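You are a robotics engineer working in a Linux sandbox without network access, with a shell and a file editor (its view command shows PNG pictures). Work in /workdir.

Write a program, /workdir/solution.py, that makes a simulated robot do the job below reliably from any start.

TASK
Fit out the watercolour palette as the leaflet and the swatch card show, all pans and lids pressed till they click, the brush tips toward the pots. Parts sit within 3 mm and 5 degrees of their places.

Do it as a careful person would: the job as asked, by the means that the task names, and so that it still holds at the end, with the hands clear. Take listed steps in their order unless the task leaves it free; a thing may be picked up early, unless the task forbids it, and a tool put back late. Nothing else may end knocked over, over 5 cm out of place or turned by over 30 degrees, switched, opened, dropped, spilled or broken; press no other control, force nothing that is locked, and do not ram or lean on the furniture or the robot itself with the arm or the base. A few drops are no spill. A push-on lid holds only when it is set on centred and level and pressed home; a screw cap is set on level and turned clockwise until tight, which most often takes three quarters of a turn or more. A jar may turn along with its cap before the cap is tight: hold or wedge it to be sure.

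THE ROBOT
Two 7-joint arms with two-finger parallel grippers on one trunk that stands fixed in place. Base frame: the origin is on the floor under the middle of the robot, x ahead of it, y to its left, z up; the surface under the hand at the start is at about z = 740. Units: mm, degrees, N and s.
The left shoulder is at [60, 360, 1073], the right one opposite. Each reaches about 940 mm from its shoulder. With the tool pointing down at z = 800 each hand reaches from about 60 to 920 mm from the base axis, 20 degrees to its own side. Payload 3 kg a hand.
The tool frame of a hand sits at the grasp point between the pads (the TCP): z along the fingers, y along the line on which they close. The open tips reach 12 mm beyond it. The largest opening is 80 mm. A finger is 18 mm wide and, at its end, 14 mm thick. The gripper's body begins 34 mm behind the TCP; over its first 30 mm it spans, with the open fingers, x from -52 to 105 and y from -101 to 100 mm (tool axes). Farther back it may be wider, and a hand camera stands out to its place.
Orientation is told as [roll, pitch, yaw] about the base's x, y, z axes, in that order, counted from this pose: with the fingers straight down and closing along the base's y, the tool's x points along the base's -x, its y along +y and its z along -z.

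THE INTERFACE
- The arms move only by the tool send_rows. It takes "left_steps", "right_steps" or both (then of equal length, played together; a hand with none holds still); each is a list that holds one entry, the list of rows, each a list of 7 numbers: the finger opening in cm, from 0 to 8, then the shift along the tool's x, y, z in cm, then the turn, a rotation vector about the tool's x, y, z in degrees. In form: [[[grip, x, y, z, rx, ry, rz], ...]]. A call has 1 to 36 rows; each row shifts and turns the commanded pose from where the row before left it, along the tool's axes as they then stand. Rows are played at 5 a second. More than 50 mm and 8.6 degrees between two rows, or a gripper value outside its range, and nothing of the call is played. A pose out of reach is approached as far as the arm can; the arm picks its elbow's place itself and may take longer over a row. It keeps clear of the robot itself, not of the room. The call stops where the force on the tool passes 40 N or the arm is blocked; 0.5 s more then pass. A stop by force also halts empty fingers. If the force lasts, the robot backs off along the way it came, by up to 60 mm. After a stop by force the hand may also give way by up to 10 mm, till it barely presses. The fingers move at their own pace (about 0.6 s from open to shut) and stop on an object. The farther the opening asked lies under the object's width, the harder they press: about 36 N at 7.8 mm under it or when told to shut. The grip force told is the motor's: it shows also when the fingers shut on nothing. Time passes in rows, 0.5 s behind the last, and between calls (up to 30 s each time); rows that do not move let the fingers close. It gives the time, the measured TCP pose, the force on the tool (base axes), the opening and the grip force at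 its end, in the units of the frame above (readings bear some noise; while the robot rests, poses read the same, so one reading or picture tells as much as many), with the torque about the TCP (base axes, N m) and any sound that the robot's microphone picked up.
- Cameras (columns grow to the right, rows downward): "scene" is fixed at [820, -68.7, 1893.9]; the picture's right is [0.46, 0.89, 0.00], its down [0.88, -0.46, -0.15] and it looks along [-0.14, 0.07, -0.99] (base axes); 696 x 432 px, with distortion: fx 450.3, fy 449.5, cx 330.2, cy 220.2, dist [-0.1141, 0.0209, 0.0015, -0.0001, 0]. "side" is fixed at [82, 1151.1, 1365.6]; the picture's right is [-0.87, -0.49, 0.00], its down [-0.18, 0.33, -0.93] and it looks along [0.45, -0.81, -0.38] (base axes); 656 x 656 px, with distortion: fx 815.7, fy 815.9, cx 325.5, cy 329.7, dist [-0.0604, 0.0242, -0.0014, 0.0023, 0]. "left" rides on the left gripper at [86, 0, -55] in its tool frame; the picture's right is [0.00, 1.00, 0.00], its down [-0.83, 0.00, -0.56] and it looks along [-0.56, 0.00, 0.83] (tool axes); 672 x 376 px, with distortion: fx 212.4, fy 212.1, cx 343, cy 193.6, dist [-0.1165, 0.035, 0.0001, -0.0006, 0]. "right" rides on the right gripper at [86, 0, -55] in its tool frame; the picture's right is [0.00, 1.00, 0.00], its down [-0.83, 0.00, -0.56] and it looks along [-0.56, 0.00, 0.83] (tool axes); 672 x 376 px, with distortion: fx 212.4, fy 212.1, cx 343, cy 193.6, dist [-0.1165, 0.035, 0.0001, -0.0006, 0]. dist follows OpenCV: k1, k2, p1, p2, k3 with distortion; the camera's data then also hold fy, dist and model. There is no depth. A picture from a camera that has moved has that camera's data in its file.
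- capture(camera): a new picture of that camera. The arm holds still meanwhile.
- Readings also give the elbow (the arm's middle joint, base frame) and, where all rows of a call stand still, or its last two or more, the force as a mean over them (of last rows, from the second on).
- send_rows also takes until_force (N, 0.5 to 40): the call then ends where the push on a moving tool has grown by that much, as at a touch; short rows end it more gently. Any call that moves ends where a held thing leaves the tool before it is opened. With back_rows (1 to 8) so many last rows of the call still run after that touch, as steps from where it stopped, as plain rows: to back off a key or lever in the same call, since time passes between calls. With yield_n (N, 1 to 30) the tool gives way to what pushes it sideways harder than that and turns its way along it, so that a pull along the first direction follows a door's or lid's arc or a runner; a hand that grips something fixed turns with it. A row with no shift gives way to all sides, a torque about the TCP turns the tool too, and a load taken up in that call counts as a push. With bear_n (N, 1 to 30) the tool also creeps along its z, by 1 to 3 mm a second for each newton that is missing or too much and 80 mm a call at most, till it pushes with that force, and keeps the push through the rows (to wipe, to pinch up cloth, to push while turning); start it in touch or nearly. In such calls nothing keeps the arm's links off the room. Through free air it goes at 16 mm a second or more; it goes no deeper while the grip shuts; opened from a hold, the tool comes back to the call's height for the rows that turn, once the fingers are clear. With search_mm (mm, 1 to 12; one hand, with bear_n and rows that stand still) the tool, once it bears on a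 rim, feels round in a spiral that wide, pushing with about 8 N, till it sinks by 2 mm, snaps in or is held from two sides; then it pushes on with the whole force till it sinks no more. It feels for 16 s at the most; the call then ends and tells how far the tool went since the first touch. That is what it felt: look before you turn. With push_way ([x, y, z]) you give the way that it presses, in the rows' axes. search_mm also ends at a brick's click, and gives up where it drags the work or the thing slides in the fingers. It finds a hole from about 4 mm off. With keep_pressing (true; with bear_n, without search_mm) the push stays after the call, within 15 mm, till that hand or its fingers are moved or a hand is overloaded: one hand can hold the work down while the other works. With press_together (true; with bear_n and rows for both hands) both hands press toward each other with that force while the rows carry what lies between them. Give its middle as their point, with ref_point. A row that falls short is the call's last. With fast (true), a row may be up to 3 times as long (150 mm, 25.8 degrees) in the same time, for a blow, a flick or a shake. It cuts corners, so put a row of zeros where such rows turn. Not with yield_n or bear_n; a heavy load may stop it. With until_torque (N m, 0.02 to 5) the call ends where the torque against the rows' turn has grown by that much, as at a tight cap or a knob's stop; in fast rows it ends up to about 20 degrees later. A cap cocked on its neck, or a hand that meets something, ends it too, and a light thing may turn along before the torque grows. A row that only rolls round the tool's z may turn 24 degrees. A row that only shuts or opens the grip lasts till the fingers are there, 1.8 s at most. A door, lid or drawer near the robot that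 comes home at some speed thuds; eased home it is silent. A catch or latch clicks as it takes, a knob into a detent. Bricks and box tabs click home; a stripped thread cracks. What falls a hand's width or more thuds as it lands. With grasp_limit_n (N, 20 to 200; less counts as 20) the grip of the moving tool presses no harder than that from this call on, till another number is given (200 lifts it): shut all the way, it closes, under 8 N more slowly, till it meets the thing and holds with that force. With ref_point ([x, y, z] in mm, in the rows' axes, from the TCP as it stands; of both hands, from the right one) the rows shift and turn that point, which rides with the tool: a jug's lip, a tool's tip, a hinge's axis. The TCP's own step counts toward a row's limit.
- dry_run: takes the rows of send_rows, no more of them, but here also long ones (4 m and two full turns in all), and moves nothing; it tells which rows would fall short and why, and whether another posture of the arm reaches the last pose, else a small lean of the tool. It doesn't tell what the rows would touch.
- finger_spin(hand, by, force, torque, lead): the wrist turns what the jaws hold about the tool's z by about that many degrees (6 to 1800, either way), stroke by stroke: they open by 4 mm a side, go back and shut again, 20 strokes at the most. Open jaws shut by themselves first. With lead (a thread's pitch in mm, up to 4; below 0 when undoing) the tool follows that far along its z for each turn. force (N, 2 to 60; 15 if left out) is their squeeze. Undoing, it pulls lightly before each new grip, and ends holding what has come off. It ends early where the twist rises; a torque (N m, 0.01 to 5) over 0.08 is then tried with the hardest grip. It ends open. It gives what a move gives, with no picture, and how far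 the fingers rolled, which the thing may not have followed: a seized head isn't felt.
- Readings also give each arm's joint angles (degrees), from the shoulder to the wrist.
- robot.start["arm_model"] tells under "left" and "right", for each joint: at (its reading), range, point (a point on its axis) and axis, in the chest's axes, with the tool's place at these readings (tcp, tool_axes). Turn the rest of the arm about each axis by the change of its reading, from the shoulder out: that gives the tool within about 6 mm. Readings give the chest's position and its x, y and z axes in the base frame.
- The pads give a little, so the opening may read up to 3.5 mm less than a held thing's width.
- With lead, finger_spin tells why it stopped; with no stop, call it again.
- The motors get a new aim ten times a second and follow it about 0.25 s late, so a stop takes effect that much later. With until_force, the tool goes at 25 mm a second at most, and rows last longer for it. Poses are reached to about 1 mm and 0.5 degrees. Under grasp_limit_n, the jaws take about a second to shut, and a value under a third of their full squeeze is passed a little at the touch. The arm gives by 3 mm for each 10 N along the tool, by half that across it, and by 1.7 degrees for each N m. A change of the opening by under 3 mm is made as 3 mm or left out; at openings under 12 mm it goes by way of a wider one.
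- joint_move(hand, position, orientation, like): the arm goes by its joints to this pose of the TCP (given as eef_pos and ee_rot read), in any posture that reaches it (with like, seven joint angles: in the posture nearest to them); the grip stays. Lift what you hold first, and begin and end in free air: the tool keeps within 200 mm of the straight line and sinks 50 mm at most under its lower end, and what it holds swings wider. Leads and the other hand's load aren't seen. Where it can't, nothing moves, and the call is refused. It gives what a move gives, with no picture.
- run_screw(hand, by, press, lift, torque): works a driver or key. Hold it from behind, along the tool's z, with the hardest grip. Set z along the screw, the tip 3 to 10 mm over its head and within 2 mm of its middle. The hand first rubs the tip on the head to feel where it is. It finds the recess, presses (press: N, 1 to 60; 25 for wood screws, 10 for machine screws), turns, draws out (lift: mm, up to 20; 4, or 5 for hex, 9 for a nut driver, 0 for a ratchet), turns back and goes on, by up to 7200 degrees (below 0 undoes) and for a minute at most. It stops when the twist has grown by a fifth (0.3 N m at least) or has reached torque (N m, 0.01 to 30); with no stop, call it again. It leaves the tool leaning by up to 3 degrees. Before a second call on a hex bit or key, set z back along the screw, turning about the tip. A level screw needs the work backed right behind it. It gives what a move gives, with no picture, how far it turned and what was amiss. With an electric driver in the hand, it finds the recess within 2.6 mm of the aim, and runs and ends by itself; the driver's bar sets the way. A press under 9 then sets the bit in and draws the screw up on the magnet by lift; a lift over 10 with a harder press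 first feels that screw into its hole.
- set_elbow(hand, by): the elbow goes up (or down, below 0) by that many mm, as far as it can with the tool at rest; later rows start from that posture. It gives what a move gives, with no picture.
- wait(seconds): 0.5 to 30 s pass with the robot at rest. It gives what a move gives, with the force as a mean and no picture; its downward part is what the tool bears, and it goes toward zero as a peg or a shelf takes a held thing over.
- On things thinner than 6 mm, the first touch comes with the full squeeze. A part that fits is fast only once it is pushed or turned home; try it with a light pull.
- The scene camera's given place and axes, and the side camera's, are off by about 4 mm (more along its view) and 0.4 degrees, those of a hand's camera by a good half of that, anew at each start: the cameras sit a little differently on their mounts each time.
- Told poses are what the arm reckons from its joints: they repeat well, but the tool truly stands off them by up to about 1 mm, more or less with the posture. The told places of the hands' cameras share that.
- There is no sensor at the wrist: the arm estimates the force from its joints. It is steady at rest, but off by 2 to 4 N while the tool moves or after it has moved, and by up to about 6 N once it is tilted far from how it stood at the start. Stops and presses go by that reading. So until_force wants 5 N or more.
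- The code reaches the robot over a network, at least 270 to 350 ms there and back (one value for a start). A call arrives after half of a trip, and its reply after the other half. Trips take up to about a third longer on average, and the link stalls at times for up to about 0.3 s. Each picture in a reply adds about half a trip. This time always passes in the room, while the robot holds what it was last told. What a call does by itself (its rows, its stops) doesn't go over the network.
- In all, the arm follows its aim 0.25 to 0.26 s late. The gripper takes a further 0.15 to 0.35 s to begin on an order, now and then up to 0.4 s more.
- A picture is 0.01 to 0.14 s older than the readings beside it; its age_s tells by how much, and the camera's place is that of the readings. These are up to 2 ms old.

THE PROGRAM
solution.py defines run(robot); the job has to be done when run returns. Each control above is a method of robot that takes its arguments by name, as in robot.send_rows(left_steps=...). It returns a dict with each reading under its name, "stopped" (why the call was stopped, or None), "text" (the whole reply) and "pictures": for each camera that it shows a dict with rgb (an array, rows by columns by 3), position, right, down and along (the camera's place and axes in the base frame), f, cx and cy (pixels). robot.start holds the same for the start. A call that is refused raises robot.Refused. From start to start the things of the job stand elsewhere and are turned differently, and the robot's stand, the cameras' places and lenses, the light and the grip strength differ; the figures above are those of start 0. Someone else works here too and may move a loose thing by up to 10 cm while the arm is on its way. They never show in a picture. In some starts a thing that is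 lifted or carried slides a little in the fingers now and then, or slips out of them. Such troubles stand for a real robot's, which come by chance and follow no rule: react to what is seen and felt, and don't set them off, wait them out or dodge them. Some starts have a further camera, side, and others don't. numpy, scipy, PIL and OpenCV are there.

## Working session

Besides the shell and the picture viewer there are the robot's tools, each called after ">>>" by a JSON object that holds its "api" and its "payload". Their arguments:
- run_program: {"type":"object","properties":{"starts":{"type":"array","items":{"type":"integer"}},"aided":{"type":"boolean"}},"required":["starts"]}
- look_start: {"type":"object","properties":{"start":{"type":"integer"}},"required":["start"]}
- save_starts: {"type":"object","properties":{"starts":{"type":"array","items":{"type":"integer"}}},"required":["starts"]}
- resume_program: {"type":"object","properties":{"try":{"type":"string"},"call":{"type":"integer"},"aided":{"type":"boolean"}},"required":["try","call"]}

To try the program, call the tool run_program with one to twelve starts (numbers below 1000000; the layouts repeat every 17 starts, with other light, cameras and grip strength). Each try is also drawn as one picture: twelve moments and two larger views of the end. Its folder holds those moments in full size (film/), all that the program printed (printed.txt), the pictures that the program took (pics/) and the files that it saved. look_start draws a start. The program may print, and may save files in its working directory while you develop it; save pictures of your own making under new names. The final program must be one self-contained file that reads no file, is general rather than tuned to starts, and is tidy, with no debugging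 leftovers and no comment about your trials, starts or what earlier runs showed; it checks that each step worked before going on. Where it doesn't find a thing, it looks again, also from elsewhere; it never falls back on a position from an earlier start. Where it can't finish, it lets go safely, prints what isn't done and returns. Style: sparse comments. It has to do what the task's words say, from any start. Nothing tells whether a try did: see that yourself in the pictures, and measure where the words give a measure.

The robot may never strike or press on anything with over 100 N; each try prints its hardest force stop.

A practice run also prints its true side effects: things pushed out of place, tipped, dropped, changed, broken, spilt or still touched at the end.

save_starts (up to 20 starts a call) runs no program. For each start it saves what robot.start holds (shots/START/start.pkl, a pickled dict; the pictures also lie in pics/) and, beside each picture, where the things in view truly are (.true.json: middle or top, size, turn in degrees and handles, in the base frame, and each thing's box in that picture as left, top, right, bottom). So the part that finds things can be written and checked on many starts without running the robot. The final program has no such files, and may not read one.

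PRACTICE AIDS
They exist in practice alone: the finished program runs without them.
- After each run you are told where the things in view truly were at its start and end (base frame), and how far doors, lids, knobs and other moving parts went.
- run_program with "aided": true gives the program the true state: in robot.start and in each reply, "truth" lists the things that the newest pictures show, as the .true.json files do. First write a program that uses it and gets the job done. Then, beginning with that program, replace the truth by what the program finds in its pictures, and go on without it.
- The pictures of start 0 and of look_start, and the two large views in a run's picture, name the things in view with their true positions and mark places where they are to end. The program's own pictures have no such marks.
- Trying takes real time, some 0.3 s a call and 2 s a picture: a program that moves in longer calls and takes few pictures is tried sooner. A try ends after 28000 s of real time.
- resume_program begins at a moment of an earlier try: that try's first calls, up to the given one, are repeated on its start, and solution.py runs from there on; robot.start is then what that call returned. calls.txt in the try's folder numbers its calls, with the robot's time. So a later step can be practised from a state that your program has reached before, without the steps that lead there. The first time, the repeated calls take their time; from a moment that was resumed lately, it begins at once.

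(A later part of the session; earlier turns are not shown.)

```bash
cd /workdir && cat src/1_model.py src/2_view.py
```

```text
"""Fits out the watercolour palette: pans row by row, pots, lids, brushes.

Millimetres and degrees in the base frame. A pose is x, y, z of a thing's foot, its yaw and its tilt about x and y.
The palette's own axes are u (toward the pots) and v (toward the back row).
"""
from copy import copy
from dataclasses import dataclass, field, replace
from itertools import chain, islice, product

import cv2
import numpy as np
from scipy.optimize import linear_sum_assignment
from scipy.spatial.transform import Rotation

TABLE = 740.0
HANDS = ('left', 'right')
DOWN = np.diag([-1.0, 1.0, -1.0])
UP = np.array([0.0, 0.0, 1.0])
CAMERA = np.array([85.6, 0.0, -54.55])

# The order of the swatch card, as the leaflet lays it out.
COLOURS = ('yellow', 'orange', 'red', 'pink', 'purple', 'blue', 'teal', 'green', 'beige', 'brown', 'grey', 'black')
WELLS = {c: (-116.0 + 27.0 * (i % 6), 52.5 - 54.0 * (i // 6)) for i, c in enumerate(COLOURS)}
RINGS = {'blue': (97.0, 52.4), 'green': (97.0, -7.6)}
CLIPS = {'red': (-37.3, -46.6), 'black': (-37.3, -74.6)}
PLATE, WALL, RING, CLIP = 11.0, 14.6, 18.0, 25.5
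STANDS = {'leaflet': (424.0, 301.0), 'card': (244.0, 154.0)}
SLOPE = np.array([np.sin(0.5), 0.0, np.cos(0.5)])
REST = 13.0
OPEN = 10.0
EASED = 4.0
ROLLING = (-48.0, 30.0)

# Logarithms of red, green and blue, against those of a grey table in the same light.
TINTS = dict(zip(COLOURS, np.array([
    (0.62, 0.47, -0.93), (0.62, 0.0, -0.98), (0.44, -0.72, -0.79), (0.6, -0.04, 0.23), (-0.09, -0.59, 0.13), (-0.7, -0.39, 0.32),
    (-0.85, 0.12, 0.07), (-0.48, 0.12, -0.73), (0.45, 0.26, -0.11), (-0.08, -0.45, -0.76), (0.02, 0.02, 0.04), (-0.69, -0.73, -0.77)])))
WHITE = np.array([0.6, 0.57, 0.54])


def turn(yaw):
    c, s = np.cos(np.radians(yaw)), np.sin(np.radians(yaw))
    return np.array([[c, -s, 0.0], [s, c, 0.0], [0.0, 0.0, 1.0]])


def rotation(vector):
    return cv2.Rodrigues(np.radians(np.asarray(vector, float)))[0]


def tool_axes(yaw, lean, roll):
    """Lean tips the fingers away from the camera's side, about the line on which they close; roll tips that line."""
    return turn(yaw) @ rotation([0, -lean, 0]) @ rotation([roll, 0, 0]) @ DOWN


def turn_between(axes, other):
    return Rotation.from_matrix(axes.T @ other).as_rotvec(degrees=True)


def wrap(angle, period=360.0):
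    return (angle + period / 2) % period - period / 2


def pose_at(x, y, z=TABLE, yaw=0.0):
    return np.array([x, y, z, yaw, 0.0, 0.0])


def axes_of(pose):
    return rotation([pose[4], pose[5], 0]) @ turn(pose[3])


def placed(points, pose):
    return np.asarray(points, float) @ axes_of(pose).T + pose[:3]


def box(xs, ys, zs):
    return np.array([(x, y, z) for x in xs for y in ys for z in zs], float)


def edge(start, end, spacing, facing=0, bright=0):
    """Rows of an outline: point, tangent, the side from which it shows (1 outer, -1 inner), its brighter side (1 inner)."""
    start, end = np.array(start, float), np.array(end, float)
    length = np.linalg.norm(end - start)
    way = (end - start) / length
    along = np.linspace(0.07 * length, 0.93 * length, max(2, round(length / spacing)))
    return np.array([(*(start + way * t), *way, facing, bright) for t in along])


def polygon(corners, spacing, facing=0, bright=0):
    return np.vstack([edge(corners[i - 1], corners[i], spacing, facing, bright) for i in range(len(corners))])


def rectangle(x, y, z, width, length, spacing, facing=0, bright=0):
    return polygon([(x + i * width / 2, y + j * length / 2, z) for i, j in ((-1, -1), (1, -1), (1, 1), (-1, 1))], spacing, facing, bright)


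def circle(x, y, z, radius, count, facing=0, bright=0):
    angles = np.arange(count) * 2 * np.pi / count
    return np.array([(x + radius * c, y + radius * s, z, -s, c, 0, facing, bright) for c, s in zip(np.cos(angles), np.sin(angles))])


def palette_outline():
    rows = [rectangle(0, 0, PLATE, 285, 180, 3, 0, 1)]
    for v in (52.5, -1.5):
        rows += [rectangle(-48.5, v, WALL, 165.3, 37.4, 4, -1, -1), rectangle(-48.5, v, PLATE, 165.3, 37.4, 4, 1, -1)]
    for u, v in WELLS.values():
        rows += [rectangle(u, v, WALL, 21.1, 31.2, 4, 1, 1), rectangle(u, v, PLATE, 21.1, 31.2, 4, -1, 1)]
    for u, v in RINGS.values():
        rows += [circle(u, v, RING, 24, 40, -1, -1), circle(u, v, PLATE, 24, 40, 1, -1),
                 circle(u, v, RING, 20.6, 40, 1, 1), circle(u, v, PLATE, 20.6, 40, -1, 1)]
    return np.vstack(rows)


def brush_outline():
    """About the point midway between its two supports, with the tip toward x."""
    rows = []
    for s in (-1, 1):
        side = [(-70.5, 2.7 * s, 5), (-55, 5 * s, 5), (53, 5 * s, 5), (78, 4.3 * s, 5), (88, 4.8 * s, 5), (106, 0.5 * s, 5)]
        rows += [edge(a, b, 3) for a, b in zip(side, side[1:])]
    rows += [edge((x, -half, z), (x, half, z), 0.4) for x, half, z in ((-70.7, 2, 5), (53.8, 3, 9.6), (78.7, 2.5, 9))]
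    return np.vstack(rows)


def stand_corners(width, length):
    return np.array([(0, side * width / 2, 2) + SLOPE * up * length for side, up in ((1, 0), (-1, 0), (-1, 1), (1, 1))])


@dataclass(eq=False)
class Kind:
    name: str
    places: dict
    outline: np.ndarray
    body: np.ndarray      # corners of its hull
    patch: np.ndarray     # points that show its colour
    around: np.ndarray    # points of the table beside it
    period: float         # it looks the same when turned by this much
    grip: float           # the TCP's height over its foot
    seat: float           # its foot's height over the table, in its place
    rim: float            # the height of the rim that it is lowered into
    release: float        # how far the fingers may open there
    press: float
    clicks: bool
    quarters: int = 0     # the quarter turns by which it has tumbled

    @property
    def height(self):
        return self.body[:, 2].max()

    @property
    def tints(self):
        return np.array([WHITE if self.quarters else TINTS[colour] for colour in self.places])


def rings(z, *radii):
    return np.vstack([circle(0, 0, z, radius, 24)[:, :3] for radius in radii])


PALETTE = palette_outline()
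PAN = Kind(
    'pan', WELLS,
    np.vstack([rectangle(0, 0, 12, 18, 28.1, 1.2, -1), rectangle(0, 0, 9.8, 18, 28.1, 1.2, 1), rectangle(0, 0, 0, 19, 29, 2.5, 1)]),
    box((-10, 10), (-15, 15), (0, 12)), box(range(-5, 6, 2), range(-9, 10, 2), (12,)), rings(0, 26, 32),
    period=180, grip=18.2, seat=12, rim=WALL, release=5, press=22, clicks=True)
POT = Kind(
    'pot', RINGS,
    np.vstack([circle(0, 0, 38.2, 20, 80, -1), circle(0, 0, 38.2, 18.2, 80, 1), circle(0, 0, 0, 19.6, 30, 1)]),
    np.vstack([rings(0, 20), rings(38, 20)]), rings(30, 12, 17), rings(0, 45, 52),
    period=15, grip=28, seat=11, rim=RING, release=10, press=10, clicks=False)
LID = Kind(
    'lid', RINGS,
    np.vstack([circle(0, 0, 12.5, 22.3, 90), circle(0, 0, 0, 21.7, 50, 1)]),
    np.vstack([rings(0, 22.3), rings(12.5, 22.3)]), rings(12.5, 8, 15), rings(0, 34, 40),
    period=15, grip=15, seat=41, rim=49.2, release=9, press=20, clicks=True)
BRUSH = Kind(
    'brush', CLIPS, brush_outline(),
    box((-70.7, 107.5), (-5, 5), (0, 10)), box(range(-55, 50, 5), (-2, 2), (9,)), box(range(70, 125, 5), (-16, 16), (-REST,)),
    period=360, grip=13, seat=18, rim=CLIP, release=4, press=10, clicks=False)
KINDS = (PAN, POT, LID, BRUSH)
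PAN_ON_SIDE = replace(
    PAN, outline=np.vstack([rectangle(0, 0, 20, 11.5, 29.6, 1.2), rectangle(0, 0, 0, 11.5, 29.6, 2.5, 1)]),
    body=box((-6, 6), (-15, 15), (0, 20)), patch=box((-2, 0, 2), range(-9, 10, 2), (20,)), grip=22, quarters=1)
PAN_FACE_DOWN = replace(
    PAN, outline=np.vstack([rectangle(0, 0, 12, 19.6, 29.6, 1.2), rectangle(0, 0, 1.5, 20, 30, 2.5, 1)]), quarters=2)


@dataclass(eq=False)
class Part:
    kind: Kind
    pose: np.ndarray
    colour: str = None
    looks: list = field(default_factory=list)    # for each picture: its weight, and how badly each colour fits
    barred: list = field(default_factory=list)   # grasps that have failed where it lies
    inspected: bool = False
    done: bool = False

    @property
    def name(self):
        return f'{self.colour} {self.kind.name}'

    @property
    def astray(self):
        """It lies on top of something, and need not lie level."""
        return self.pose[2] not in (TABLE, TABLE + REST)

    def hull(self):
        return placed(self.kind.body, self.pose)

    def misfits(self):
        return sum(weight * costs for weight, costs in self.looks) / sum(weight for weight, _ in self.looks)


def finger_hulls(opening):
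    hulls = [box((-50, 32), (-105, 105), (-60, -37))]
    for s in (-1, 1):
        y = s * opening / 2
        hulls.append(box((-10, 10), (y - s, y + 15 * s), (-6, 13.5)))
        hulls.append(np.vstack([box((-10, 10), (y + 6 * s, y + 16 * s), (0,)), box((-12, 12), (y + 10 * s, y + 28 * s), (-22,))]))
        hulls.append(box((-12, 12), (y + 4 * s, y + 28 * s), (-45, -22)))
    return hulls


class View:
    """A picture with its camera; mount is a shift and a turn in the camera's axes, and a shift of the whole arm."""

    def __init__(self, picture, mount, hand=None, tool=None, opening=80.0):
        self.rgb = np.asarray(picture['rgb'])[..., :3]
        self.image = cv2.GaussianBlur(self.rgb.astype(np.float32), (0, 0), 0.5)
        self.log = np.log(self.image + 14)
        self.focal = np.array([picture['f'], picture.get('fy', picture['f'])])
        self.centre = np.array([picture['cx'], picture['cy']])
        self.dist = np.asarray(picture.get('dist', np.zeros(5)), float)
        left, _, right = np.linalg.svd(np.array([picture['right'], picture['down'], picture['along']]).T)
        self.told = np.asarray(picture['position'], float), left @ right
        self.hand = hand
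        self.call = picture.get('call')  #D
        self.remount(mount)
        self.free = np.zeros(self.rgb.shape[:2], np.uint8)
        self.free[2:-2, 2:-2] = 1
        if tool is not None:
            for hull in finger_hulls(opening):
                self.cover(hull @ tool[1].T + tool[0], 3)

    def remount(self, mount):
        origin, axes = self.told
        self.origin, self.axes = origin + axes @ mount[:3] + mount[6:], axes @ rotation(mount[3:6])

    def project(self, points):
        d = (points - self.origin) @ self.axes
        depth = np.maximum(d[..., 2], 0.3 * np.hypot(d[..., 0], d[..., 1]) + 1e-6)
        x, y = d[..., 0] / depth, d[..., 1] / depth
        k1, k2, p1, p2, k3 = self.dist
        r2 = x * x + y * y
        scale = 1 + r2 * (k1 + r2 * (k2 + r2 * k3))
        u = x * scale + 2 * p1 * x * y + p2 * (r2 + 2 * x * x)
        v = y * scale + p1 * (r2 + 2 * y * y) + 2 * p2 * x * y
        return np.stack([u, v], -1) * self.focal + self.centre

    def cover(self, corners, margin=2):
        """Leaves out the pixels behind a convex body."""
        blend = np.linspace(0, 1, 7)[:, None, None, None]
        points = (corners[:, None] * blend + corners[None] * (1 - blend)).reshape(-1, 3)
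        points = points[(points - self.origin) @ self.axes[:, 2] > 5]
        if len(points) > 2:
            outline = cv2.convexHull(np.clip(self.project(points), -3000, 3000).round().astype(np.int32))
            cv2.fillConvexPoly(self.free, outline, 0)
            cv2.polylines(self.free, [outline], True, 0, 2 * margin)

    def without(self, hulls):
        view = copy(self)
        view.free = self.free.copy()
        for hull in hulls:
            view.cover(hull)
        return view

    def pick(self, image, pixels, mode=cv2.INTER_LINEAR):
        pixels = np.asarray(pixels, np.float32)
        if not pixels.size:
            return np.zeros(pixels.shape[:-1] + image.shape[2:], image.dtype)
        flat = pixels.reshape(-1, pixels.shape[-2], 2)
        out = cv2.remap(image, flat, None, mode, borderMode=cv2.BORDER_CONSTANT)
        return out.reshape(pixels.shape[:-1] + image.shape[2:])

    def sees(self, pixels):
        return self.pick(self.free, pixels, cv2.INTER_NEAREST) > 0

    def sharpness(self, points):
        """Pixels for each millimetre of a level surface, the poorer way."""
        d = points - self.origin
        reach = np.linalg.norm(d, axis=-1)
        return self.focal[0] * np.abs(d[..., 2]) / reach ** 2


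class Map:
    """Top view, at one height, of a piece of the table: edges (their angle doubled) and colours of several views."""

    def __init__(self, views, low, high, z, step=1.0):
        self.low, self.step = np.array(low[:2], float), step
        xs, ys = (np.arange(low[i], high[i], step, dtype=np.float32) for i in (0, 1))
        self.grid = np.stack([*np.meshgrid(xs, ys, indexing='ij'), np.full((len(xs), len(ys)), z, np.float32)], -1)
        shape = self.grid.shape[:2]
        self.edges, self.colour, self.weight = np.zeros(shape + (2,), np.float32), np.zeros(shape + (3,), np.float32), np.zeros(shape, np.float32)
        for view in views:
            self.add(view)
        self.edges /= self.weight[..., None] + 0.01
        self.colour /= self.weight[..., None] + 1e-6

    def add(self, view):
        coarse = self.grid[::8, ::8]
        rows, columns = np.nonzero(view.sees(view.project(coarse)) & (view.sharpness(coarse) > 0.25))
        if not len(rows):
            return
        part = np.s_[max(0, 8 * rows.min() - 8):8 * rows.max() + 9, max(0, 8 * columns.min() - 8):8 * columns.max() + 9]
        pixels = view.project(self.grid[part])
        weight = np.clip(view.sharpness(self.grid[part]) - 0.25, 0, 0.7) ** 2 * view.sees(pixels)
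        weight = cv2.erode(weight.astype(np.float32), np.ones((3, 3), np.uint8))
        image = cv2.GaussianBlur(view.pick(view.log, pixels), (0, 0), 0.7)
        gx, gy = cv2.Sobel(image, -1, 0, 1) / 8, cv2.Sobel(image, -1, 1, 0) / 8
        edges = np.stack([(gx * gx - gy * gy).mean(2), (2 * gx * gy).mean(2)], -1)
        edges /= np.linalg.norm(edges, axis=2, keepdims=True) + 0.04 ** 2
        self.edges[part] += edges * weight[..., None]
        self.colour[part] += image * weight[..., None]
        self.weight[part] += weight

    def kernel(self, points, values):
        cells = points[:, :2] / self.step
        half = int(np.abs(cells).max()) + 2
        kernel = np.zeros((2 * half + 1, 2 * half + 1), np.float32)
        base = np.floor(cells).astype(int)
        for corner in ((0, 0), (0, 1), (1, 0), (1, 1)):
            share = np.prod(1 - np.abs(cells - base - corner), axis=1)
            np.add.at(kernel, tuple((base + corner + half).T), values * share / len(points))
        return kernel

    def mean(self, image, points, values=1.0):
        return cv2.filter2D(image, -1, self.kernel(points, values), borderType=cv2.BORDER_CONSTANT)

    def support(self, points, tangents):
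        """For each place of an outline, how well the edges run along it."""
        doubled = 2 * np.arctan2(tangents[:, 1], tangents[:, 0])
        return -self.mean(self.edges[..., 0], points, np.cos(doubled)) - self.mean(self.edges[..., 1], points, np.sin(doubled))
```

```bash
cd /workdir && cat src/3_fit.py src/4_find.py
```

```text
class Trace:
    """How strong an edge one picture has at each offset across each visible point of an outline."""
    STEP = 0.25

    def __init__(self, view, outline, pose, reach):
        points, tangents = placed(outline[:, :3], pose), outline[:, 3:6] @ axes_of(pose).T
        rays = view.origin - points
        facing = outline[:, 6] * np.einsum('ij,ij->i', np.cross(tangents, axes_of(pose)[:, 2]), rays) / np.linalg.norm(rays, axis=1)
        pixels = view.project(points)
        ways = view.project(points + 0.2 * tangents) - pixels
        keep = view.sees(pixels) & (facing >= 0)
        self.view, self.outline, self.points, self.pixels = view, outline[keep], outline[keep, :3], pixels[keep]
        ways = ways[keep] / np.linalg.norm(ways[keep], axis=1, keepdims=True)
        self.normals = ways[:, ::-1] * [1, -1]
        self.offsets = np.arange(-reach, reach + 0.01, self.STEP)
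        self.strength = np.zeros((len(ways), len(self.offsets)), np.float32)
        if len(ways):
            across = self.pixels[:, None] + self.normals[:, None] * self.offsets[:, None]
            samples = [view.pick(view.image, across + ways[:, None] * k, cv2.INTER_CUBIC) for k in (-1.2, 0, 1.2)]
            profile = sum(samples) / 3
            slope = cv2.GaussianBlur(np.gradient(profile, self.STEP, axis=1), (7, 1), 1.3)
            slant = (samples[2] - samples[0]) / 2.4
            bright = self.outline[:, 7:8]
            strength = np.where(bright, bright * slope.mean(2), np.sqrt((slope ** 2).mean(2)))
            strength -= 0.5 * cv2.GaussianBlur(np.sqrt((slant ** 2).mean(2)), (7, 1), 1.5)
            self.strength = np.maximum(strength, 0) / (profile.mean((1, 2))[:, None] + 30) * view.sees(across)
        self.rows = np.arange(len(ways))

    def shifts(self, pose):
        return np.einsum('ij,ij->i', self.view.project(placed(self.points, pose)) - self.pixels, self.normals)

    def support(self, shifts):
        cells = np.clip(np.rint((shifts - self.offsets[0]) / self.STEP).astype(int), 0, len(self.offsets) - 1)
        strength = self.strength[self.rows, cells]
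        return strength / (strength + 0.04)

    def nearest(self, shifts, width):
        """The offset of the likeliest edge for each point, and its weight."""
        s = self.strength
        peak = np.zeros(s.shape, bool)
        peak[:, 1:-1] = (s[:, 1:-1] > s[:, :-2]) & (s[:, 1:-1] >= s[:, 2:]) & (s[:, :-2] > 0) & (s[:, 2:] > 0)
        likely = peak * s ** 2 / (s ** 2 + 0.025 ** 2) / (1 + ((self.offsets - shifts[:, None]) / width) ** 2) ** 2
        best = np.clip(likely.argmax(1), 1, len(self.offsets) - 2)
        before, at, after = (s[self.rows, best + k] for k in (-1, 0, 1))
        offsets = self.offsets[best] + self.STEP * np.clip((after - before) / (4 * at - 2 * before - 2 * after + 1e-9), -0.5, 0.5)
        return offsets, likely[self.rows, best]


def settle(traces, shifts, values, prior, spread, widest=2.5):
    """Robust least squares of the values that move the outlines; shifts(values) lists them for each trace."""
    free = np.flatnonzero(spread)
    base = shifts(values)
    slopes = np.stack([np.concatenate(shifts(values + 0.02 * np.eye(len(values))[i])) - np.concatenate(base) for i in free], 1) / 0.02
    splits = np.cumsum([len(b) for b in base])[:-1]
    base, change = np.concatenate(base), np.zeros(len(free))
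    stiffness = 1 / np.asarray(spread, float)[free] ** 2
    for width in np.maximum(widest * 0.8 ** np.arange(7), 1.0):
        found = [t.nearest(s, width) for t, s in zip(traces, np.split(base + slopes @ change, splits))]
        offsets, weights = (np.concatenate(part) for part in zip(*found))
        weighted = slopes.T * weights
        change = np.linalg.solve(weighted @ slopes + np.diag(stiffness), weighted @ (offsets - base) + stiffness * (prior - values)[free])
    values = values.copy()
    values[free] += change
    return values


def fit(views, outline, pose, spread, search=None, also=()):
    """The pose that lays an outline on the pictures' edges, and the share of it that they bear out, the poorer way.

    Spread tells how far each number of the pose may be off. Search is a range along the thing's x and y, and of its yaw,
    that is tried throughout. Also lists further pairs of a view and an outline.
    """
    pose, pairs = np.array(pose, float), [(view, outline) for view in views] + list(also)
    if not pairs:
        return pose, 0.0
    if search:
        size = np.linalg.norm(outline[:, :2], axis=1).max()
        fine = max(0.7, max(search[:2]) / 12)
        steps = box(*(np.linspace(-r, r, 1 + 2 * int(np.ceil(r * k / fine))) for r, k in zip(search, (1, 1, np.radians(size)))))
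        steps[:, :2] = steps[:, :2] @ turn(pose[3])[:2, :2].T
        score = np.zeros(len(steps))
        for view, rows in pairs:
            pixels = view.focal[0] / np.linalg.norm(view.origin - pose[:3]) * (max(search[:2]) + np.radians(size * search[2]))
            trace = Trace(view, rows[::1 + len(rows) // 300], pose, 3 + round(pixels))
            slopes = np.stack([trace.shifts(pose + np.eye(6)[i]) for i in (0, 1, 3)])
            score += trace.support(steps @ slopes).sum(1)
        pose[[0, 1, 3]] += steps[score.argmax()]
    prior = pose.copy()
    for _ in range(2):
        traces = [Trace(view, rows, pose, 4) for view, rows in pairs]
        pose = settle(traces, lambda p: [t.shifts(p) for t in traces], pose, prior, spread)
    weights = np.concatenate([t.nearest(t.shifts(pose), 1.5)[1] for t in traces])
    lengthwise = np.abs(np.concatenate([t.outline[:, 4] for t in traces])) < 0.7
    return pose, min(float(weights[way].sum()) / max(way.sum(), 12) for way in (lengthwise, ~lengthwise))


def calibrate(views, palette, known):
    """Corrects each hand's camera mount and told place, so that all views agree on the palette."""
    values, prior = np.concatenate([palette, *known.values()]), np.concatenate([palette, np.zeros(18)])
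    spread = np.array([20, 20, 0, 5, 0, 0] + 2 * [0.6, 0.6, 1.0, 0.1, 0.1, 0.1, 0.3, 0.3, 0.15])

    def mounts(values):
        return dict(zip(HANDS, values[6:].reshape(2, 9)))

    def shifts(values):
        for trace in traces:
            trace.view.remount(mounts(values)[trace.view.hand])
        return [trace.shifts(values[:6]) for trace in traces]

    plate = rectangle(0, 0, PLATE, 285, 180, 5, 0, 1)
    for outline, reach in ((plate, 10), (plate, 6), (PALETTE, 4), (PALETTE, 4)):
        traces = [Trace(view, outline, values[:6], reach) for view in views]
        values = settle(traces, shifts, values, prior, spread, 0.6 * reach)
        shifts(values)
    return values[:6], mounts(values)


LOW, HIGH = (290, -630), (1000, 630)


def turned_support(plan, outline, yaw):
    return plan.support(outline[:, :3] @ turn(yaw).T, outline[:, 3:6] @ turn(yaw).T)


def best_turn(scores, yaws):
    best, which = None, None
    for yaw, score in zip(yaws, scores):
        best, which = (score, np.full(score.shape, yaw, np.float32)) if best is None else (np.maximum(best, score), np.where(score > best, yaw, which))
    return best, which


def peaks(score, least, apart, most):
    score = np.array(score, np.float32)
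    cells = []
    while len(cells) < most and score.max() > least:
        cells.append(np.unravel_index(score.argmax(), score.shape))
        cv2.circle(score, (int(cells[-1][1]), int(cells[-1][0])), apart, least - 1, -1)
    return cells


def find_palette(views):
    plan = Map(views, LOW, HIGH, TABLE + PLATE + 1, 3.0)
    yaws = np.arange(0, 180, 2.0)
    plate = rectangle(0, 0, 0, 286, 181, 3)
    score, yaw = best_turn((turned_support(plan, plate, a) for a in yaws), yaws)
    fits = [fit(views, PALETTE, pose_at(*plan.grid[cell][:2], TABLE, yaw[cell] + half), (5, 5, 0, 2, 0, 0), (3, 3, 1.2))
            for cell in peaks(score, 0.1, 10, 2) for half in (0, 180)]
    return max(fits, key=lambda f: f[1], default=(None, 0))


def contrast_pairs(name):
    """Pairs of points in a stand's face, the first paler than the second: those above each other, those side by side."""
    width, length = STANDS[name]
    above = [((y, up + 6 * way), (y, up - 8 * way)) for y in np.linspace(-0.46, 0.46, 9) * width for up, way in ((0, 1), (length, -1))]
    beside = [((s * (width / 2 - 5), up), (s * (width / 2 + 8), up)) for s in (-1, 1) for up in np.linspace(0.1, 0.9, 6) * length]
    if name == 'card':
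        swatches = {c: (37.8 * (2.5 - i % 6), 104 - 61 * (i // 6)) for i, c in enumerate(COLOURS)}
        above += [((y, up + 27 * way), (y, up + 12 * way)) for y, up in swatches.values() for way in (-1, 1)]
        beside += 2 * [(swatches[a], swatches[b]) for a, b in (('pink', 'red'), ('pink', 'purple'), ('beige', 'green'),
                                                              ('beige', 'brown'), ('grey', 'brown'), ('grey', 'black'))]
    return [pairs[..., :1] * [0, 1, 0] + pairs[..., 1:] * SLOPE + 2 * UP for pairs in (np.array(above), np.array(beside))]


def find_stand(views, name):
    step, rim = 5.0, 56
    xs, ys = np.arange(700 - step * rim, 1080 + step * rim, step), np.arange(-500 - step * rim, 700 + step * rim, step)
    groups = contrast_pairs(name)
    whites = [np.where(v.free, cv2.GaussianBlur(v.log.min(2), (0, 0), 0.8), np.nan) for v in views]
    layers = {}
    for z in np.unique(np.vstack(groups)[..., 2]):
        grid = np.stack(np.meshgrid(xs, ys, [TABLE + z], indexing='ij'), -1)[:, :, 0]
        pixels = [v.project(grid) for v in views]
        layers[z] = np.stack([np.where(v.sees(p), v.pick(w, p), np.nan) for v, w, p in zip(views, whites, pixels)])

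    def seen(point):
        i, j = np.rint(point[:2] / step).astype(int) + rim
        return layers[point[2]][:, i:i + len(xs) - 2 * rim, j:j + len(ys) - 2 * rim]

    def contrast(yaw):
        means = [np.mean([np.nansum(np.clip(seen(a) - seen(b), -0.12, 0.12), 0) for a, b in pairs @ turn(yaw).T], 0) for pairs in groups]
        return np.min(means, 0) + np.mean(means, 0) / 2

    yaws = np.arange(-40, 41, 2.0)
    score, yaw = best_turn(map(contrast, yaws), yaws)
    outline = polygon(stand_corners(*STANDS[name]), 6, 0, 1)
    by_hand = [v for v in views if v.hand]
    fits = [fit(by_hand, outline, pose_at(xs[i + rim], ys[j + rim], TABLE, yaw[i, j]), (5, 5, 0, 2, 0, 0), (9, 12, 2))
            for i, j in peaks(score, 0, 8, 6)]
    return max(fits, key=lambda f: f[1], default=(None, 0))


def nearest_views(views, place, count):
    seeing = [v for v in views if v.sees(v.project(np.array([[place]]))).all()]
    return sorted(seeing, key=lambda v: -v.sharpness(place))[:count]


def closed_support(plan, pieces, yaw=0.0):
    """High only where every piece of an outline has its edge."""
    supports = np.stack([turned_support(plan, piece, yaw) for piece in pieces])
    return (supports.min(0) + supports.mean(0)) / 2


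def brush_support(plan, yaw):
    """Two long edges that lead to a tip browner than what is round it."""
    brown = plan.colour[..., 0] - plan.colour[..., 2]
    tip, *others = (plan.mean(brown, box(range(start, start + 15, 2), (y,), (0,)) @ turn(yaw).T)
                    for start, y in ((83, 0), (83, 11), (83, -11), (59, 0)))
    sides = closed_support(plan, [edge((-65, y, 0), (95, y, 0), 2) for y in (-5, 5)], yaw)
    return np.minimum(sides, 2 * (tip - np.max(others, 0)))


def candidates(views, kind, low, high, foot, most):
    plan = Map(views, low, high, foot + (5 if kind is BRUSH else kind.height), 2.0 if kind is BRUSH else 1.0)
    if kind is BRUSH:
        yaws = np.arange(0, 360, 4.0)
        scores = (brush_support(plan, yaw) for yaw in yaws)
    elif kind.period == 180:
        corners = (kind.body.max(0) - 0.5) * [(-1, -1, 0), (1, -1, 0), (1, 1, 0), (-1, 1, 0)]
        yaws = np.arange(0, 180, 7.5)
        scores = (closed_support(plan, [edge(corners[i - 1], corners[i], 1) for i in range(4)], yaw) for yaw in yaws)
    else:
        yaws, scores = [0.0], [closed_support(plan, np.split(circle(0, 0, 0, 22.3 if kind is LID else 19, 120), 4))]
    score, yaw = best_turn(scores, yaws)
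    return [(pose_at(*plan.grid[cell][:2], foot, yaw[cell]), score[cell]) for cell in peaks(score, 0.08, 10, most)]


def note_colour(part, view):
    """Weighs the part's tint against each colour, allowing for shade and for colours washed out by the sun."""
    patch, around = (view.project(placed(points, part.pose)) for points in (part.kind.patch, part.kind.around))
    patch, around = patch[view.sees(patch)], around[view.sees(around)]
    if len(patch) < 12 or len(around) < 8:
        return
    colour, table = np.median(view.pick(view.image, patch), 0), view.pick(view.log, around) - WHITE * part.astray
    uneven, glare = table.mean(1).std(), np.clip((colour.max() - 150) / 80, 0, 1)
    tints, wash = part.kind.tints[:, None], np.geomspace(0.1, 1.4, 30)[:, None]
    off = np.log(colour + 14) - np.median(table, 0) - wash * (tints + 0.5 * (1 - wash) * (tints.max(2, keepdims=True) > 0.3))
    misfit = (3 * off.var(2) / (0.05 + 0.15 * uneven + 0.04 * glare) ** 2 + 2 * np.log1p((off.mean(2) / (0.1 + uneven)) ** 2)
              + (np.log(wash[:, 0]) / (0.2 + 0.8 * glare)) ** 2)
    part.looks.append((min(view.sharpness(part.pose[:3]), 1.0), 3 * np.log1p(misfit.min(1) / 3)))


def overlap(part, other):
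    return cv2.intersectConvexConvex(*(cv2.convexHull(p.hull()[:, :2].astype(np.float32)) for p in (part, other)))[0]


def sightings(views, kind, low, high, foot, wanted):
    """What looks like a part of this kind, each with how sure it is to be of one of the wanted colours."""
    found = []
    for pose, support in candidates(views, kind, low, high, foot, 12 + 4 * wanted.sum()):
        near = nearest_views(views, pose[:3], 4)
        turning = {180: 5, 360: 2}.get(kind.period, 0)
        pose, share = fit(near, kind.outline, pose, (2, 2, 0, turning, 0, 0), (8 if kind is BRUSH else 3, 3, turning / 2))
        part = Part(kind, pose)
        for view in near:
            note_colour(part, view)
        if part.looks:
            found.append((support + share - 0.05 * part.misfits()[wanted].min(), part))
            part.dbg = np.round([support, share, part.misfits()[wanted].min()], 2)  #D
    return found
```

```bash
cd /workdir && cat src/5_arms.py src/6_room.py
```

```text
class Trouble(Exception):
    """A step did not go as planned."""


def side_of(hand):
    return 1 if hand == 'left' else -1


def shoulder(hand):
    return np.array([60.0, 360.0 * side_of(hand), 1073.0])


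def parked(hand):
    return np.array([600.0, 540.0 * side_of(hand), 920.0, 0.0, 0.0, 0.0])


def raised(stance, by):
    return stance + (0, 0, by, 0, 0, 0)


def mid_yaw(hand, stance):
    """The yaw at which the last joint stands in the middle of its range. A stance is the TCP's place, yaw, lean and roll."""
    x, y, _ = stance[:3] - shoulder(hand)
    return np.degrees(np.arctan2(y, x)) - 45 * side_of(hand)


def unwound(hand, stance):
    middle = mid_yaw(hand, stance)
    return np.array([*stance[:3], middle + wrap(stance[3] - middle), *stance[4:]])


def strain(hand, stance):
    """How near a stance is to the limits of the arm; infinite beyond them."""
    flange = stance[:3] - 210 * tool_axes(*stance[3:])[:, 2]
    out = flange - shoulder(hand)
    stretch = np.hypot(np.hypot(*out[:2]) - 88, out[2])
    twist = abs(wrap(stance[3] - mid_yaw(hand, flange)))
    if not 235 < stretch < 704 or twist > 154:
        return np.inf
    return max(stretch - 670, 0) / 8 + max(twist - 120, 0) / 15


def even_steps(stances, pace):
    """Stances along a way, as far apart as one row may go."""
    steps = np.diff(stances, axis=0)
    marks = np.cumsum([0, *np.maximum(np.linalg.norm(steps[:, :3], axis=1) / pace, np.linalg.norm(steps[:, 3:], axis=1) / 7.8)])
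    wanted = np.linspace(0, marks[-1], int(marks[-1]) + 2)[1:]
    return np.stack([np.interp(wanted, marks, column) for column in np.transpose(stances)], 1)


class Arms:
    """Moves the hands through stances in the calibrated frame, and keeps track of what they were last told."""

    def __init__(self, robot):
        self.robot, self.reading = robot, robot.start
        self.mounts = {hand: np.zeros(9) for hand in HANDS}
        self.slack = {hand: np.zeros(3) for hand in HANDS}
        self.aims = {hand: self.told(hand) for hand in HANDS}
        self.openings = {hand: min(self.width(hand), 80.0) for hand in HANDS}
        self.clicked = False

    def told(self, hand):
        axes = Rotation.from_euler('xyz', self.reading[f'{hand}_ee_rot'], degrees=True).as_matrix() @ DOWN
        return self.reading[f'{hand}_eef_pos'] + self.slack[hand], axes

    def tool(self, hand):
        place, axes = self.told(hand)
        return place + self.mounts[hand][6:], axes

    def stance(self, hand, aimed=False):
        place, axes = self.aims[hand] if aimed else self.told(hand)
        angles = Rotation.from_matrix(axes @ DOWN).as_euler('ZYX', degrees=True) * (1, -1, 1)
        return unwound(hand, np.array([*(place + self.mounts[hand][6:]), *angles]))

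    def width(self, hand):
        return float(self.reading[f'{hand}_width'])

    def picture(self, camera):
        return self.robot.capture(camera=camera)['pictures'][camera]

    def view(self, hand, picture=None, wider=0.0):
        """The camera's told place is steadier than the tool's, so the tool's is taken from it."""
        picture = picture or self.picture(hand)
        place, axes = self.told(hand)
        self.slack[hand] = self.slack[hand] + picture['position'] - axes @ CAMERA - place
        note('      slack', hand, picture.get('call'), self.slack[hand], 'aim off', self.told(hand)[0] - self.aims[hand][0])  #D
        self.aims[hand] = self.told(hand)
        return View(picture, self.mounts[hand], hand, self.tool(hand), self.width(hand) + wider)

    def play(self, hand, rows, **options):
        for first in range(0, len(rows), 36):
            steps = [[self.openings[hand] / 10, *map(float, row)] for row in rows[first:first + 36]]
            try:
                self.reading = self.robot.send_rows(**{f'{hand}_steps': [steps]}, **options)
            except self.robot.Refused as refusal:
                raise Trouble(str(refusal)) from None
            heard = ' '.join(line for line in self.reading['text'].split('\n') if line.startswith('heard'))
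            self.clicked = 'snap' in heard or self.clicked and 'pop' not in heard
            note_call(self, hand, options)  #D
            stopped = self.reading['stopped']
            if stopped:
                self.aims[hand] = self.told(hand)
                if 'search_mm' not in options or 'left the tool' in stopped:
                    raise Trouble(stopped)

    def move(self, hand, goal, pace=45.0, via=(), **options):
        goal = unwound(hand, goal)
        for between in (via, ()):
            (place, axes), rows = self.aims[hand], []
            for stance in even_steps([self.stance(hand, aimed=True), *between, goal], pace):
                next_place, next_axes = stance[:3] - self.mounts[hand][6:], tool_axes(*stance[3:])
                rows.append([*(axes.T @ (next_place - place) / 10), *turn_between(axes, next_axes)])
                place, axes = next_place, next_axes
            self.play(hand, rows + [np.zeros(6)], **options)
            reached, turned = self.aims[hand] = self.told(hand)
            miss, twist = reached - place, turn_between(axes, turned)
            note('      move', hand, goal, 'miss', miss, twist)  #D
            if np.linalg.norm(miss) < 4 and np.linalg.norm(twist) < 3:
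                self.aims[hand] = place + miss / 3, axes @ rotation(twist / 3)
                return
        raise Trouble('the hand fell short')

    def reach(self, hand, goal, pace=45.0):
        if np.abs(unwound(hand, goal) - self.stance(hand, aimed=True)).max() > 1:
            self.move(hand, goal, pace)

    def rise(self, hand, z, pace=25.0):
        stance = self.stance(hand, aimed=True)
        self.reach(hand, raised(stance, z - stance[2]), pace)

    def twisted(self, hand):
        """The upper arm creeps round over many moves, and would end at the shoulder's limits."""
        return abs(self.reading[f'{hand}_joint angles'][2]) > 45

    def straighten(self, hand):
        """For a parked arm."""
        like = [18 * side_of(hand), 15, 0, 123, 0, 42, 18 * side_of(hand)]
        try:
            self.reading = self.robot.joint_move(hand=hand, position=parked(hand)[:3].tolist(), orientation=[0, 0, 0], like=like)
        except self.robot.Refused as refusal:
            print(f'the {hand} arm stays as it is: {refusal}')
        note('straightened', hand, self.reading[f'{hand}_joint angles'])  #D
        self.aims[hand] = self.told(hand)

    def grip(self, hand, opening):
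        self.openings[hand] = opening
        self.play(hand, np.zeros((3, 6)))
        if np.linalg.norm(self.aims[hand][0] - self.told(hand)[0]) > 1.5:
            self.aims[hand] = self.told(hand)

    def bear(self, hand, force, **options):
        """Creeps straight down, or eases up, till the hand pushes with that force."""
        way = [float(c) for c in -self.told(hand)[1][2]]
        self.play(hand, np.zeros((8, 6)), bear_n=force, push_way=way, **(options or {'yield_n': 2}))
        self.aims[hand] = self.told(hand)
        note('      bear', force, options, self.stance(hand), self.reading[f'{hand}_contact_force'], self.clicked)  #D

def hand_points(opening):
    """The underside of a hand, in its tool frame."""
    points = [box(np.linspace(-32, 32, 5), np.linspace(-101, 101, 15), (-34,)), box((-32, 32), (-101, -50, 50, 101), (-110,)),
              box((70, 88, 106), (-18, 0, 18), (-40, -90)), box((-52,), (-20, 0, 20), (-45, -110)), rings(-150, 65), rings(-260, 65)]
    for side in (-1, 1):
        points += [box(np.linspace(-half, half, 4), side * (opening / 2 + np.array(out)), (z,))
                   for half, out, z in ((9, (0, 7, 14), 12.7), (11, (16, 22), -10), (12, (16, 28), -21))]
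    return np.vstack(points)


def block(pose, x, y, half_x, half_y, top, radius=0.0):
    """An upright prism with round corners, in the axes of a pose."""
    return (*(turn(pose[3]) @ (x, y, 0) + pose[:3])[:2], pose[3], half_x, half_y, radius, pose[2] + top)


def part_block(part):
    low, high = part.kind.body.min(0), part.kind.body.max(0)
    top = part.hull()[:, 2].max() - part.pose[2]
    if part.kind in (POT, LID):
        return block(part.pose, 0, 0, 0, 0, top, high[0])
    return block(part.pose, (low[0] + high[0]) / 2, 0, (high[0] - low[0]) / 2, high[1], top)


def palette_blocks(pose):
    return ([block(pose, 0, 0, 145, 92, PLATE), block(pose, -48.5, 25.5, 83, 46, WALL)]
            + [block(pose, u, v, 0, 0, RING, 24) for u, v in RINGS.values()]
            + [block(pose, u + along, v, 5, 9, CLIP) for u, v in CLIPS.values() for along in (-41, 41)])


def rest_blocks(brush):
    return [block(brush, 3, 0, 55, 12, 6 - REST)] + [block(brush, along, 0, 6, 9, 8) for along in (-41, 41)]


def stand_blocks(pose, width, length):
    depth = length * SLOPE[0]
    return [block(pose, (x + depth) / 2 + 20, 0, (depth - x) / 2 + 20, width / 2, min(x + 5, depth) / np.tan(0.5) + 4, 3)
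            for x in np.arange(0, depth, 5)]


def gaps(points, blocks):
    """For each point and block, how far the point lies beside the block, and how far above it."""
    dx, dy = points[:, :1] - blocks[:, 0], points[:, 1:2] - blocks[:, 1]
    c, s = np.cos(np.radians(blocks[:, 2])), np.sin(np.radians(blocks[:, 2]))
    beside = np.hypot(np.maximum(np.abs(dx * c + dy * s) - blocks[:, 3], 0), np.maximum(np.abs(dy * c - dx * s) - blocks[:, 4], 0))
    return beside - blocks[:, 5], points[:, 2:] - blocks[:, 6]


def at_stance(points, stance):
    return points @ tool_axes(*stance[3:]).T + stance[:3]


def awkwardness(hand, stance, opening, blocks, least=1.0):
    """Grows as the arm nears its limits and the hand nears other things; infinite where it cannot stand so."""
    cost = strain(hand, stance)
    if cost < np.inf:
        beside, above = gaps(at_stance(hand_points(opening), stance), blocks)
        room = np.maximum(beside, 2.5 * above + 1.5).min(0)
        cost += (np.clip(least + 8 - room, 0, None) ** 2).sum() / 12 if room.min() > least else np.inf
    return cost


def drawn_in(hand, stance, radius):
    out = stance[:2] - shoulder(hand)[:2]
    return np.array([*(shoulder(hand)[:2] + out * min(1, radius / np.linalg.norm(out))), *stance[2:]])


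def best_way(hand, start, goal, points, blocks, lowest):
    """The stances of a way from over start to over goal, in reach and just high enough for the points to clear everything."""
    ways = []
    for radius, detour in ((np.inf, 0), (680, 20), (600, 30), (520, 40)):
        corners = np.array([start, drawn_in(hand, start, radius), drawn_in(hand, goal, radius), goal]) * (1, 1, 0, 1, 1, 1)
        stances, needs = np.vstack([corners[0], even_steps(corners, 15)]), []
        for stance in stances:
            beside, above = gaps(at_stance(points, stance), blocks)
            needs.append(max(8 - above[beside < 14].min(), lowest))
        needs[0], needs[-1] = max(needs[0], start[2]), max(needs[-1], goal[2])
        apart = np.abs(np.arange(len(needs))[:, None] - np.arange(len(needs)))
        stances[:, 2] = (needs - 12 * np.maximum(apart - 1, 0)).max(1)
        ways.append((stances[:, 2].max() + detour + 100 * sum(strain(hand, stance) == np.inf for stance in stances), stances))
    return min(ways, key=lambda way: way[0])[1]


def look_stance(place, distance, yaw, lean):
    """Puts a place a little under the middle of the hand camera's picture, clear of the fingers."""
    axes = tool_axes(yaw, lean, 0)
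    return np.array([*(place - axes @ (CAMERA + distance * np.array([-0.45, 0, 0.89]))), yaw, lean, 0])


@dataclass
class Grasp:
    hand: str
    turn: float       # the tool's yaw less the part's
    lean: float
    roll: float       # only for a brush, which may turn about its axis on the way
    width: float
    gap: float = OPEN          # how much wider the fingers open for it
    higher: float = 0.0
    goal: np.ndarray = None    # the pose that it is carried to

    def resembles(self, other):
        return (self.hand, self.lean, self.roll) == (other.hand, other.lean, other.roll) and abs(wrap(self.turn - other.turn)) < 40

    def stance(self, kind, pose):
        axes = tool_axes(pose[3] + self.turn, self.lean, self.roll)
        touch = (max(kind.grip - kind.height, -10) + 12.7) / 2
        height = max(pose[2] + kind.grip + self.higher, TABLE + 14.4) + 9 * abs(axes[2, 0]) - 12.7 * (1 + axes[2, 2])
        return np.array([*(pose[:2] - touch * axes[:2, 2]), height, pose[3] + self.turn, self.lean, self.roll])


def grasps(part, blocks, leans, crosswise=False):
    """Each way to take a part where it lies, with its cost. Crosswise lets in those with which it cannot be put in its place."""
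    kind, found = part.kind, []
    turns = range(0, 360, 15 if kind in (POT, LID) else 90 if crosswise and kind.period == 180 else 180)
    cramped = product((OPEN, 5), (0, 3)) if part.astray else [(OPEN, 0)]
    for hand, turned, lean, roll, (gap, higher) in product(HANDS, turns, leans, (0, 8, -8, 16, -16) if kind is BRUSH else (0,), cramped):
        grasp = Grasp(hand, turned, lean, roll, 2 * kind.body[:, 0 if kind.period == 180 and turned % 180 else 1].max(), gap, higher)
        cost = awkwardness(hand, grasp.stance(kind, part.pose), grasp.width + gap, blocks)
        if cost < np.inf and not any(grasp.resembles(other) for other in part.barred):
            found.append((cost + (abs(lean) + abs(roll)) / 3 + OPEN - gap + 2 * higher, grasp))
    return sorted(found, key=lambda f: f[0])


def rolling_stance(pose, turned, lean, height):
    """The fingertips hold a pan by its ends, with its middle at that height over the table."""
    return np.array([*(pose[:3] + UP * height - 17 * tool_axes(pose[3] + turned, lean, 0)[:, 2]), pose[3] + turned, lean, 0])


def rolling_grasp(part, blocks):
    """The grasp with which a tumbled pan can best be rolled over where it lies, if there is one."""
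    options = []
    for hand, turned in product(HANDS, (0, 180)):
        stances = [rolling_stance(part.pose, turned, lean, height) for lean, height in zip(ROLLING, (8, 14))]
        cost = sum(awkwardness(hand, stance, 30 + OPEN, blocks[1:], 6) for stance in stances)
        options.append((cost + abs(wrap(part.pose[3] + turned)) / 90, Grasp(hand, turned, ROLLING[0], 0, 30)))
    cost, grasp = min(options, key=lambda option: option[0])
    return grasp if cost < 4 else None


def straight_move(part, goal, middle, blocks, leans):
    """The best grasp that serves both to take a part and to put it in its place, if there is one."""
    kind, takes, best = part.kind, grasps(part, blocks, leans), (np.inf, None)
    for hand, lean in sorted({(grasp.hand, grasp.lean) for _, grasp in takes}):
        puts = {}
        for yaw in range(0, 360, min(kind.period, 180)):
            put = Grasp(hand, yaw, lean, 0, 2 * kind.body[:, 1].max())
            stance = put.stance(kind, goal)
            aside = np.linalg.norm((at_stance(CAMERA, stance) - middle)[:2])
            puts[yaw] = awkwardness(hand, stance, put.width + kind.release, blocks) + aside / 40, unwound(hand, stance)[3]
        for (cost, grasp), (yaw, (more, ending)) in product(takes, puts.items()):
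            if (grasp.hand, grasp.lean) == (hand, lean) and (yaw - grasp.turn) % kind.period == 0:
                cost += more + abs(ending - unwound(hand, grasp.stance(kind, part.pose))[3]) / 90
                if cost < best[0]:
                    best = cost, replace(grasp, goal=goal + np.array([0, 0, 0, yaw - grasp.turn, 0, 0]))
    return best[1]


def free_spots(kind, grasp, near, blocks):
    """Poses on the bare table in which this grasp can leave a part, the nearest first."""
    places = box(range(400, 741, 30), range(-420, 421, 30), (TABLE,))
    room = gaps(places, blocks[1:])[0].min(1)
    for i in np.argsort(np.linalg.norm(places - near[:3], axis=1) - np.minimum(room, 70)):
        for turned in (0, 30, -30, 60, -60, 90, -90, 135, -135, 180) if room[i] > 38 else ():
            pose = pose_at(*places[i], near[3] + turned)
            if (gaps(placed(kind.outline[::5, :3], pose), blocks[1:])[0].min() > 18
                    and awkwardness(grasp.hand, replace(grasp, roll=0, higher=0).stance(kind, pose), grasp.width + OPEN, blocks) < 5):
                yield pose


def plan_move(part, goal, middle, blocks):
    """A grasp that brings a part to its place or rolls it over, or else takes it to a spot from which another grasp does."""
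    def last_move(part):
        return rolling_grasp(part, blocks) if part.kind.quarters else straight_move(part, goal, middle, blocks, leans)

    for leans in ((0, 10, -10, 20) if part.kind is BRUSH else (0,), (10, 20)):
        grasp = None if part.astray else last_move(part)
        if grasp:
            return grasp
        halfway = np.array([*(part.pose[:3] + goal[:3]) / 2, part.pose[3]])
        for _, grasp in grasps(part, blocks, (0, 10, 20, -10, -20, -35), crosswise=True)[:4]:
            for spot in islice(free_spots(part.kind, grasp, halfway, blocks), 400 if part.kind.quarters else 150):
                if last_move(Part(part.kind, spot)):
                    return replace(grasp, goal=spot)
    return None
```

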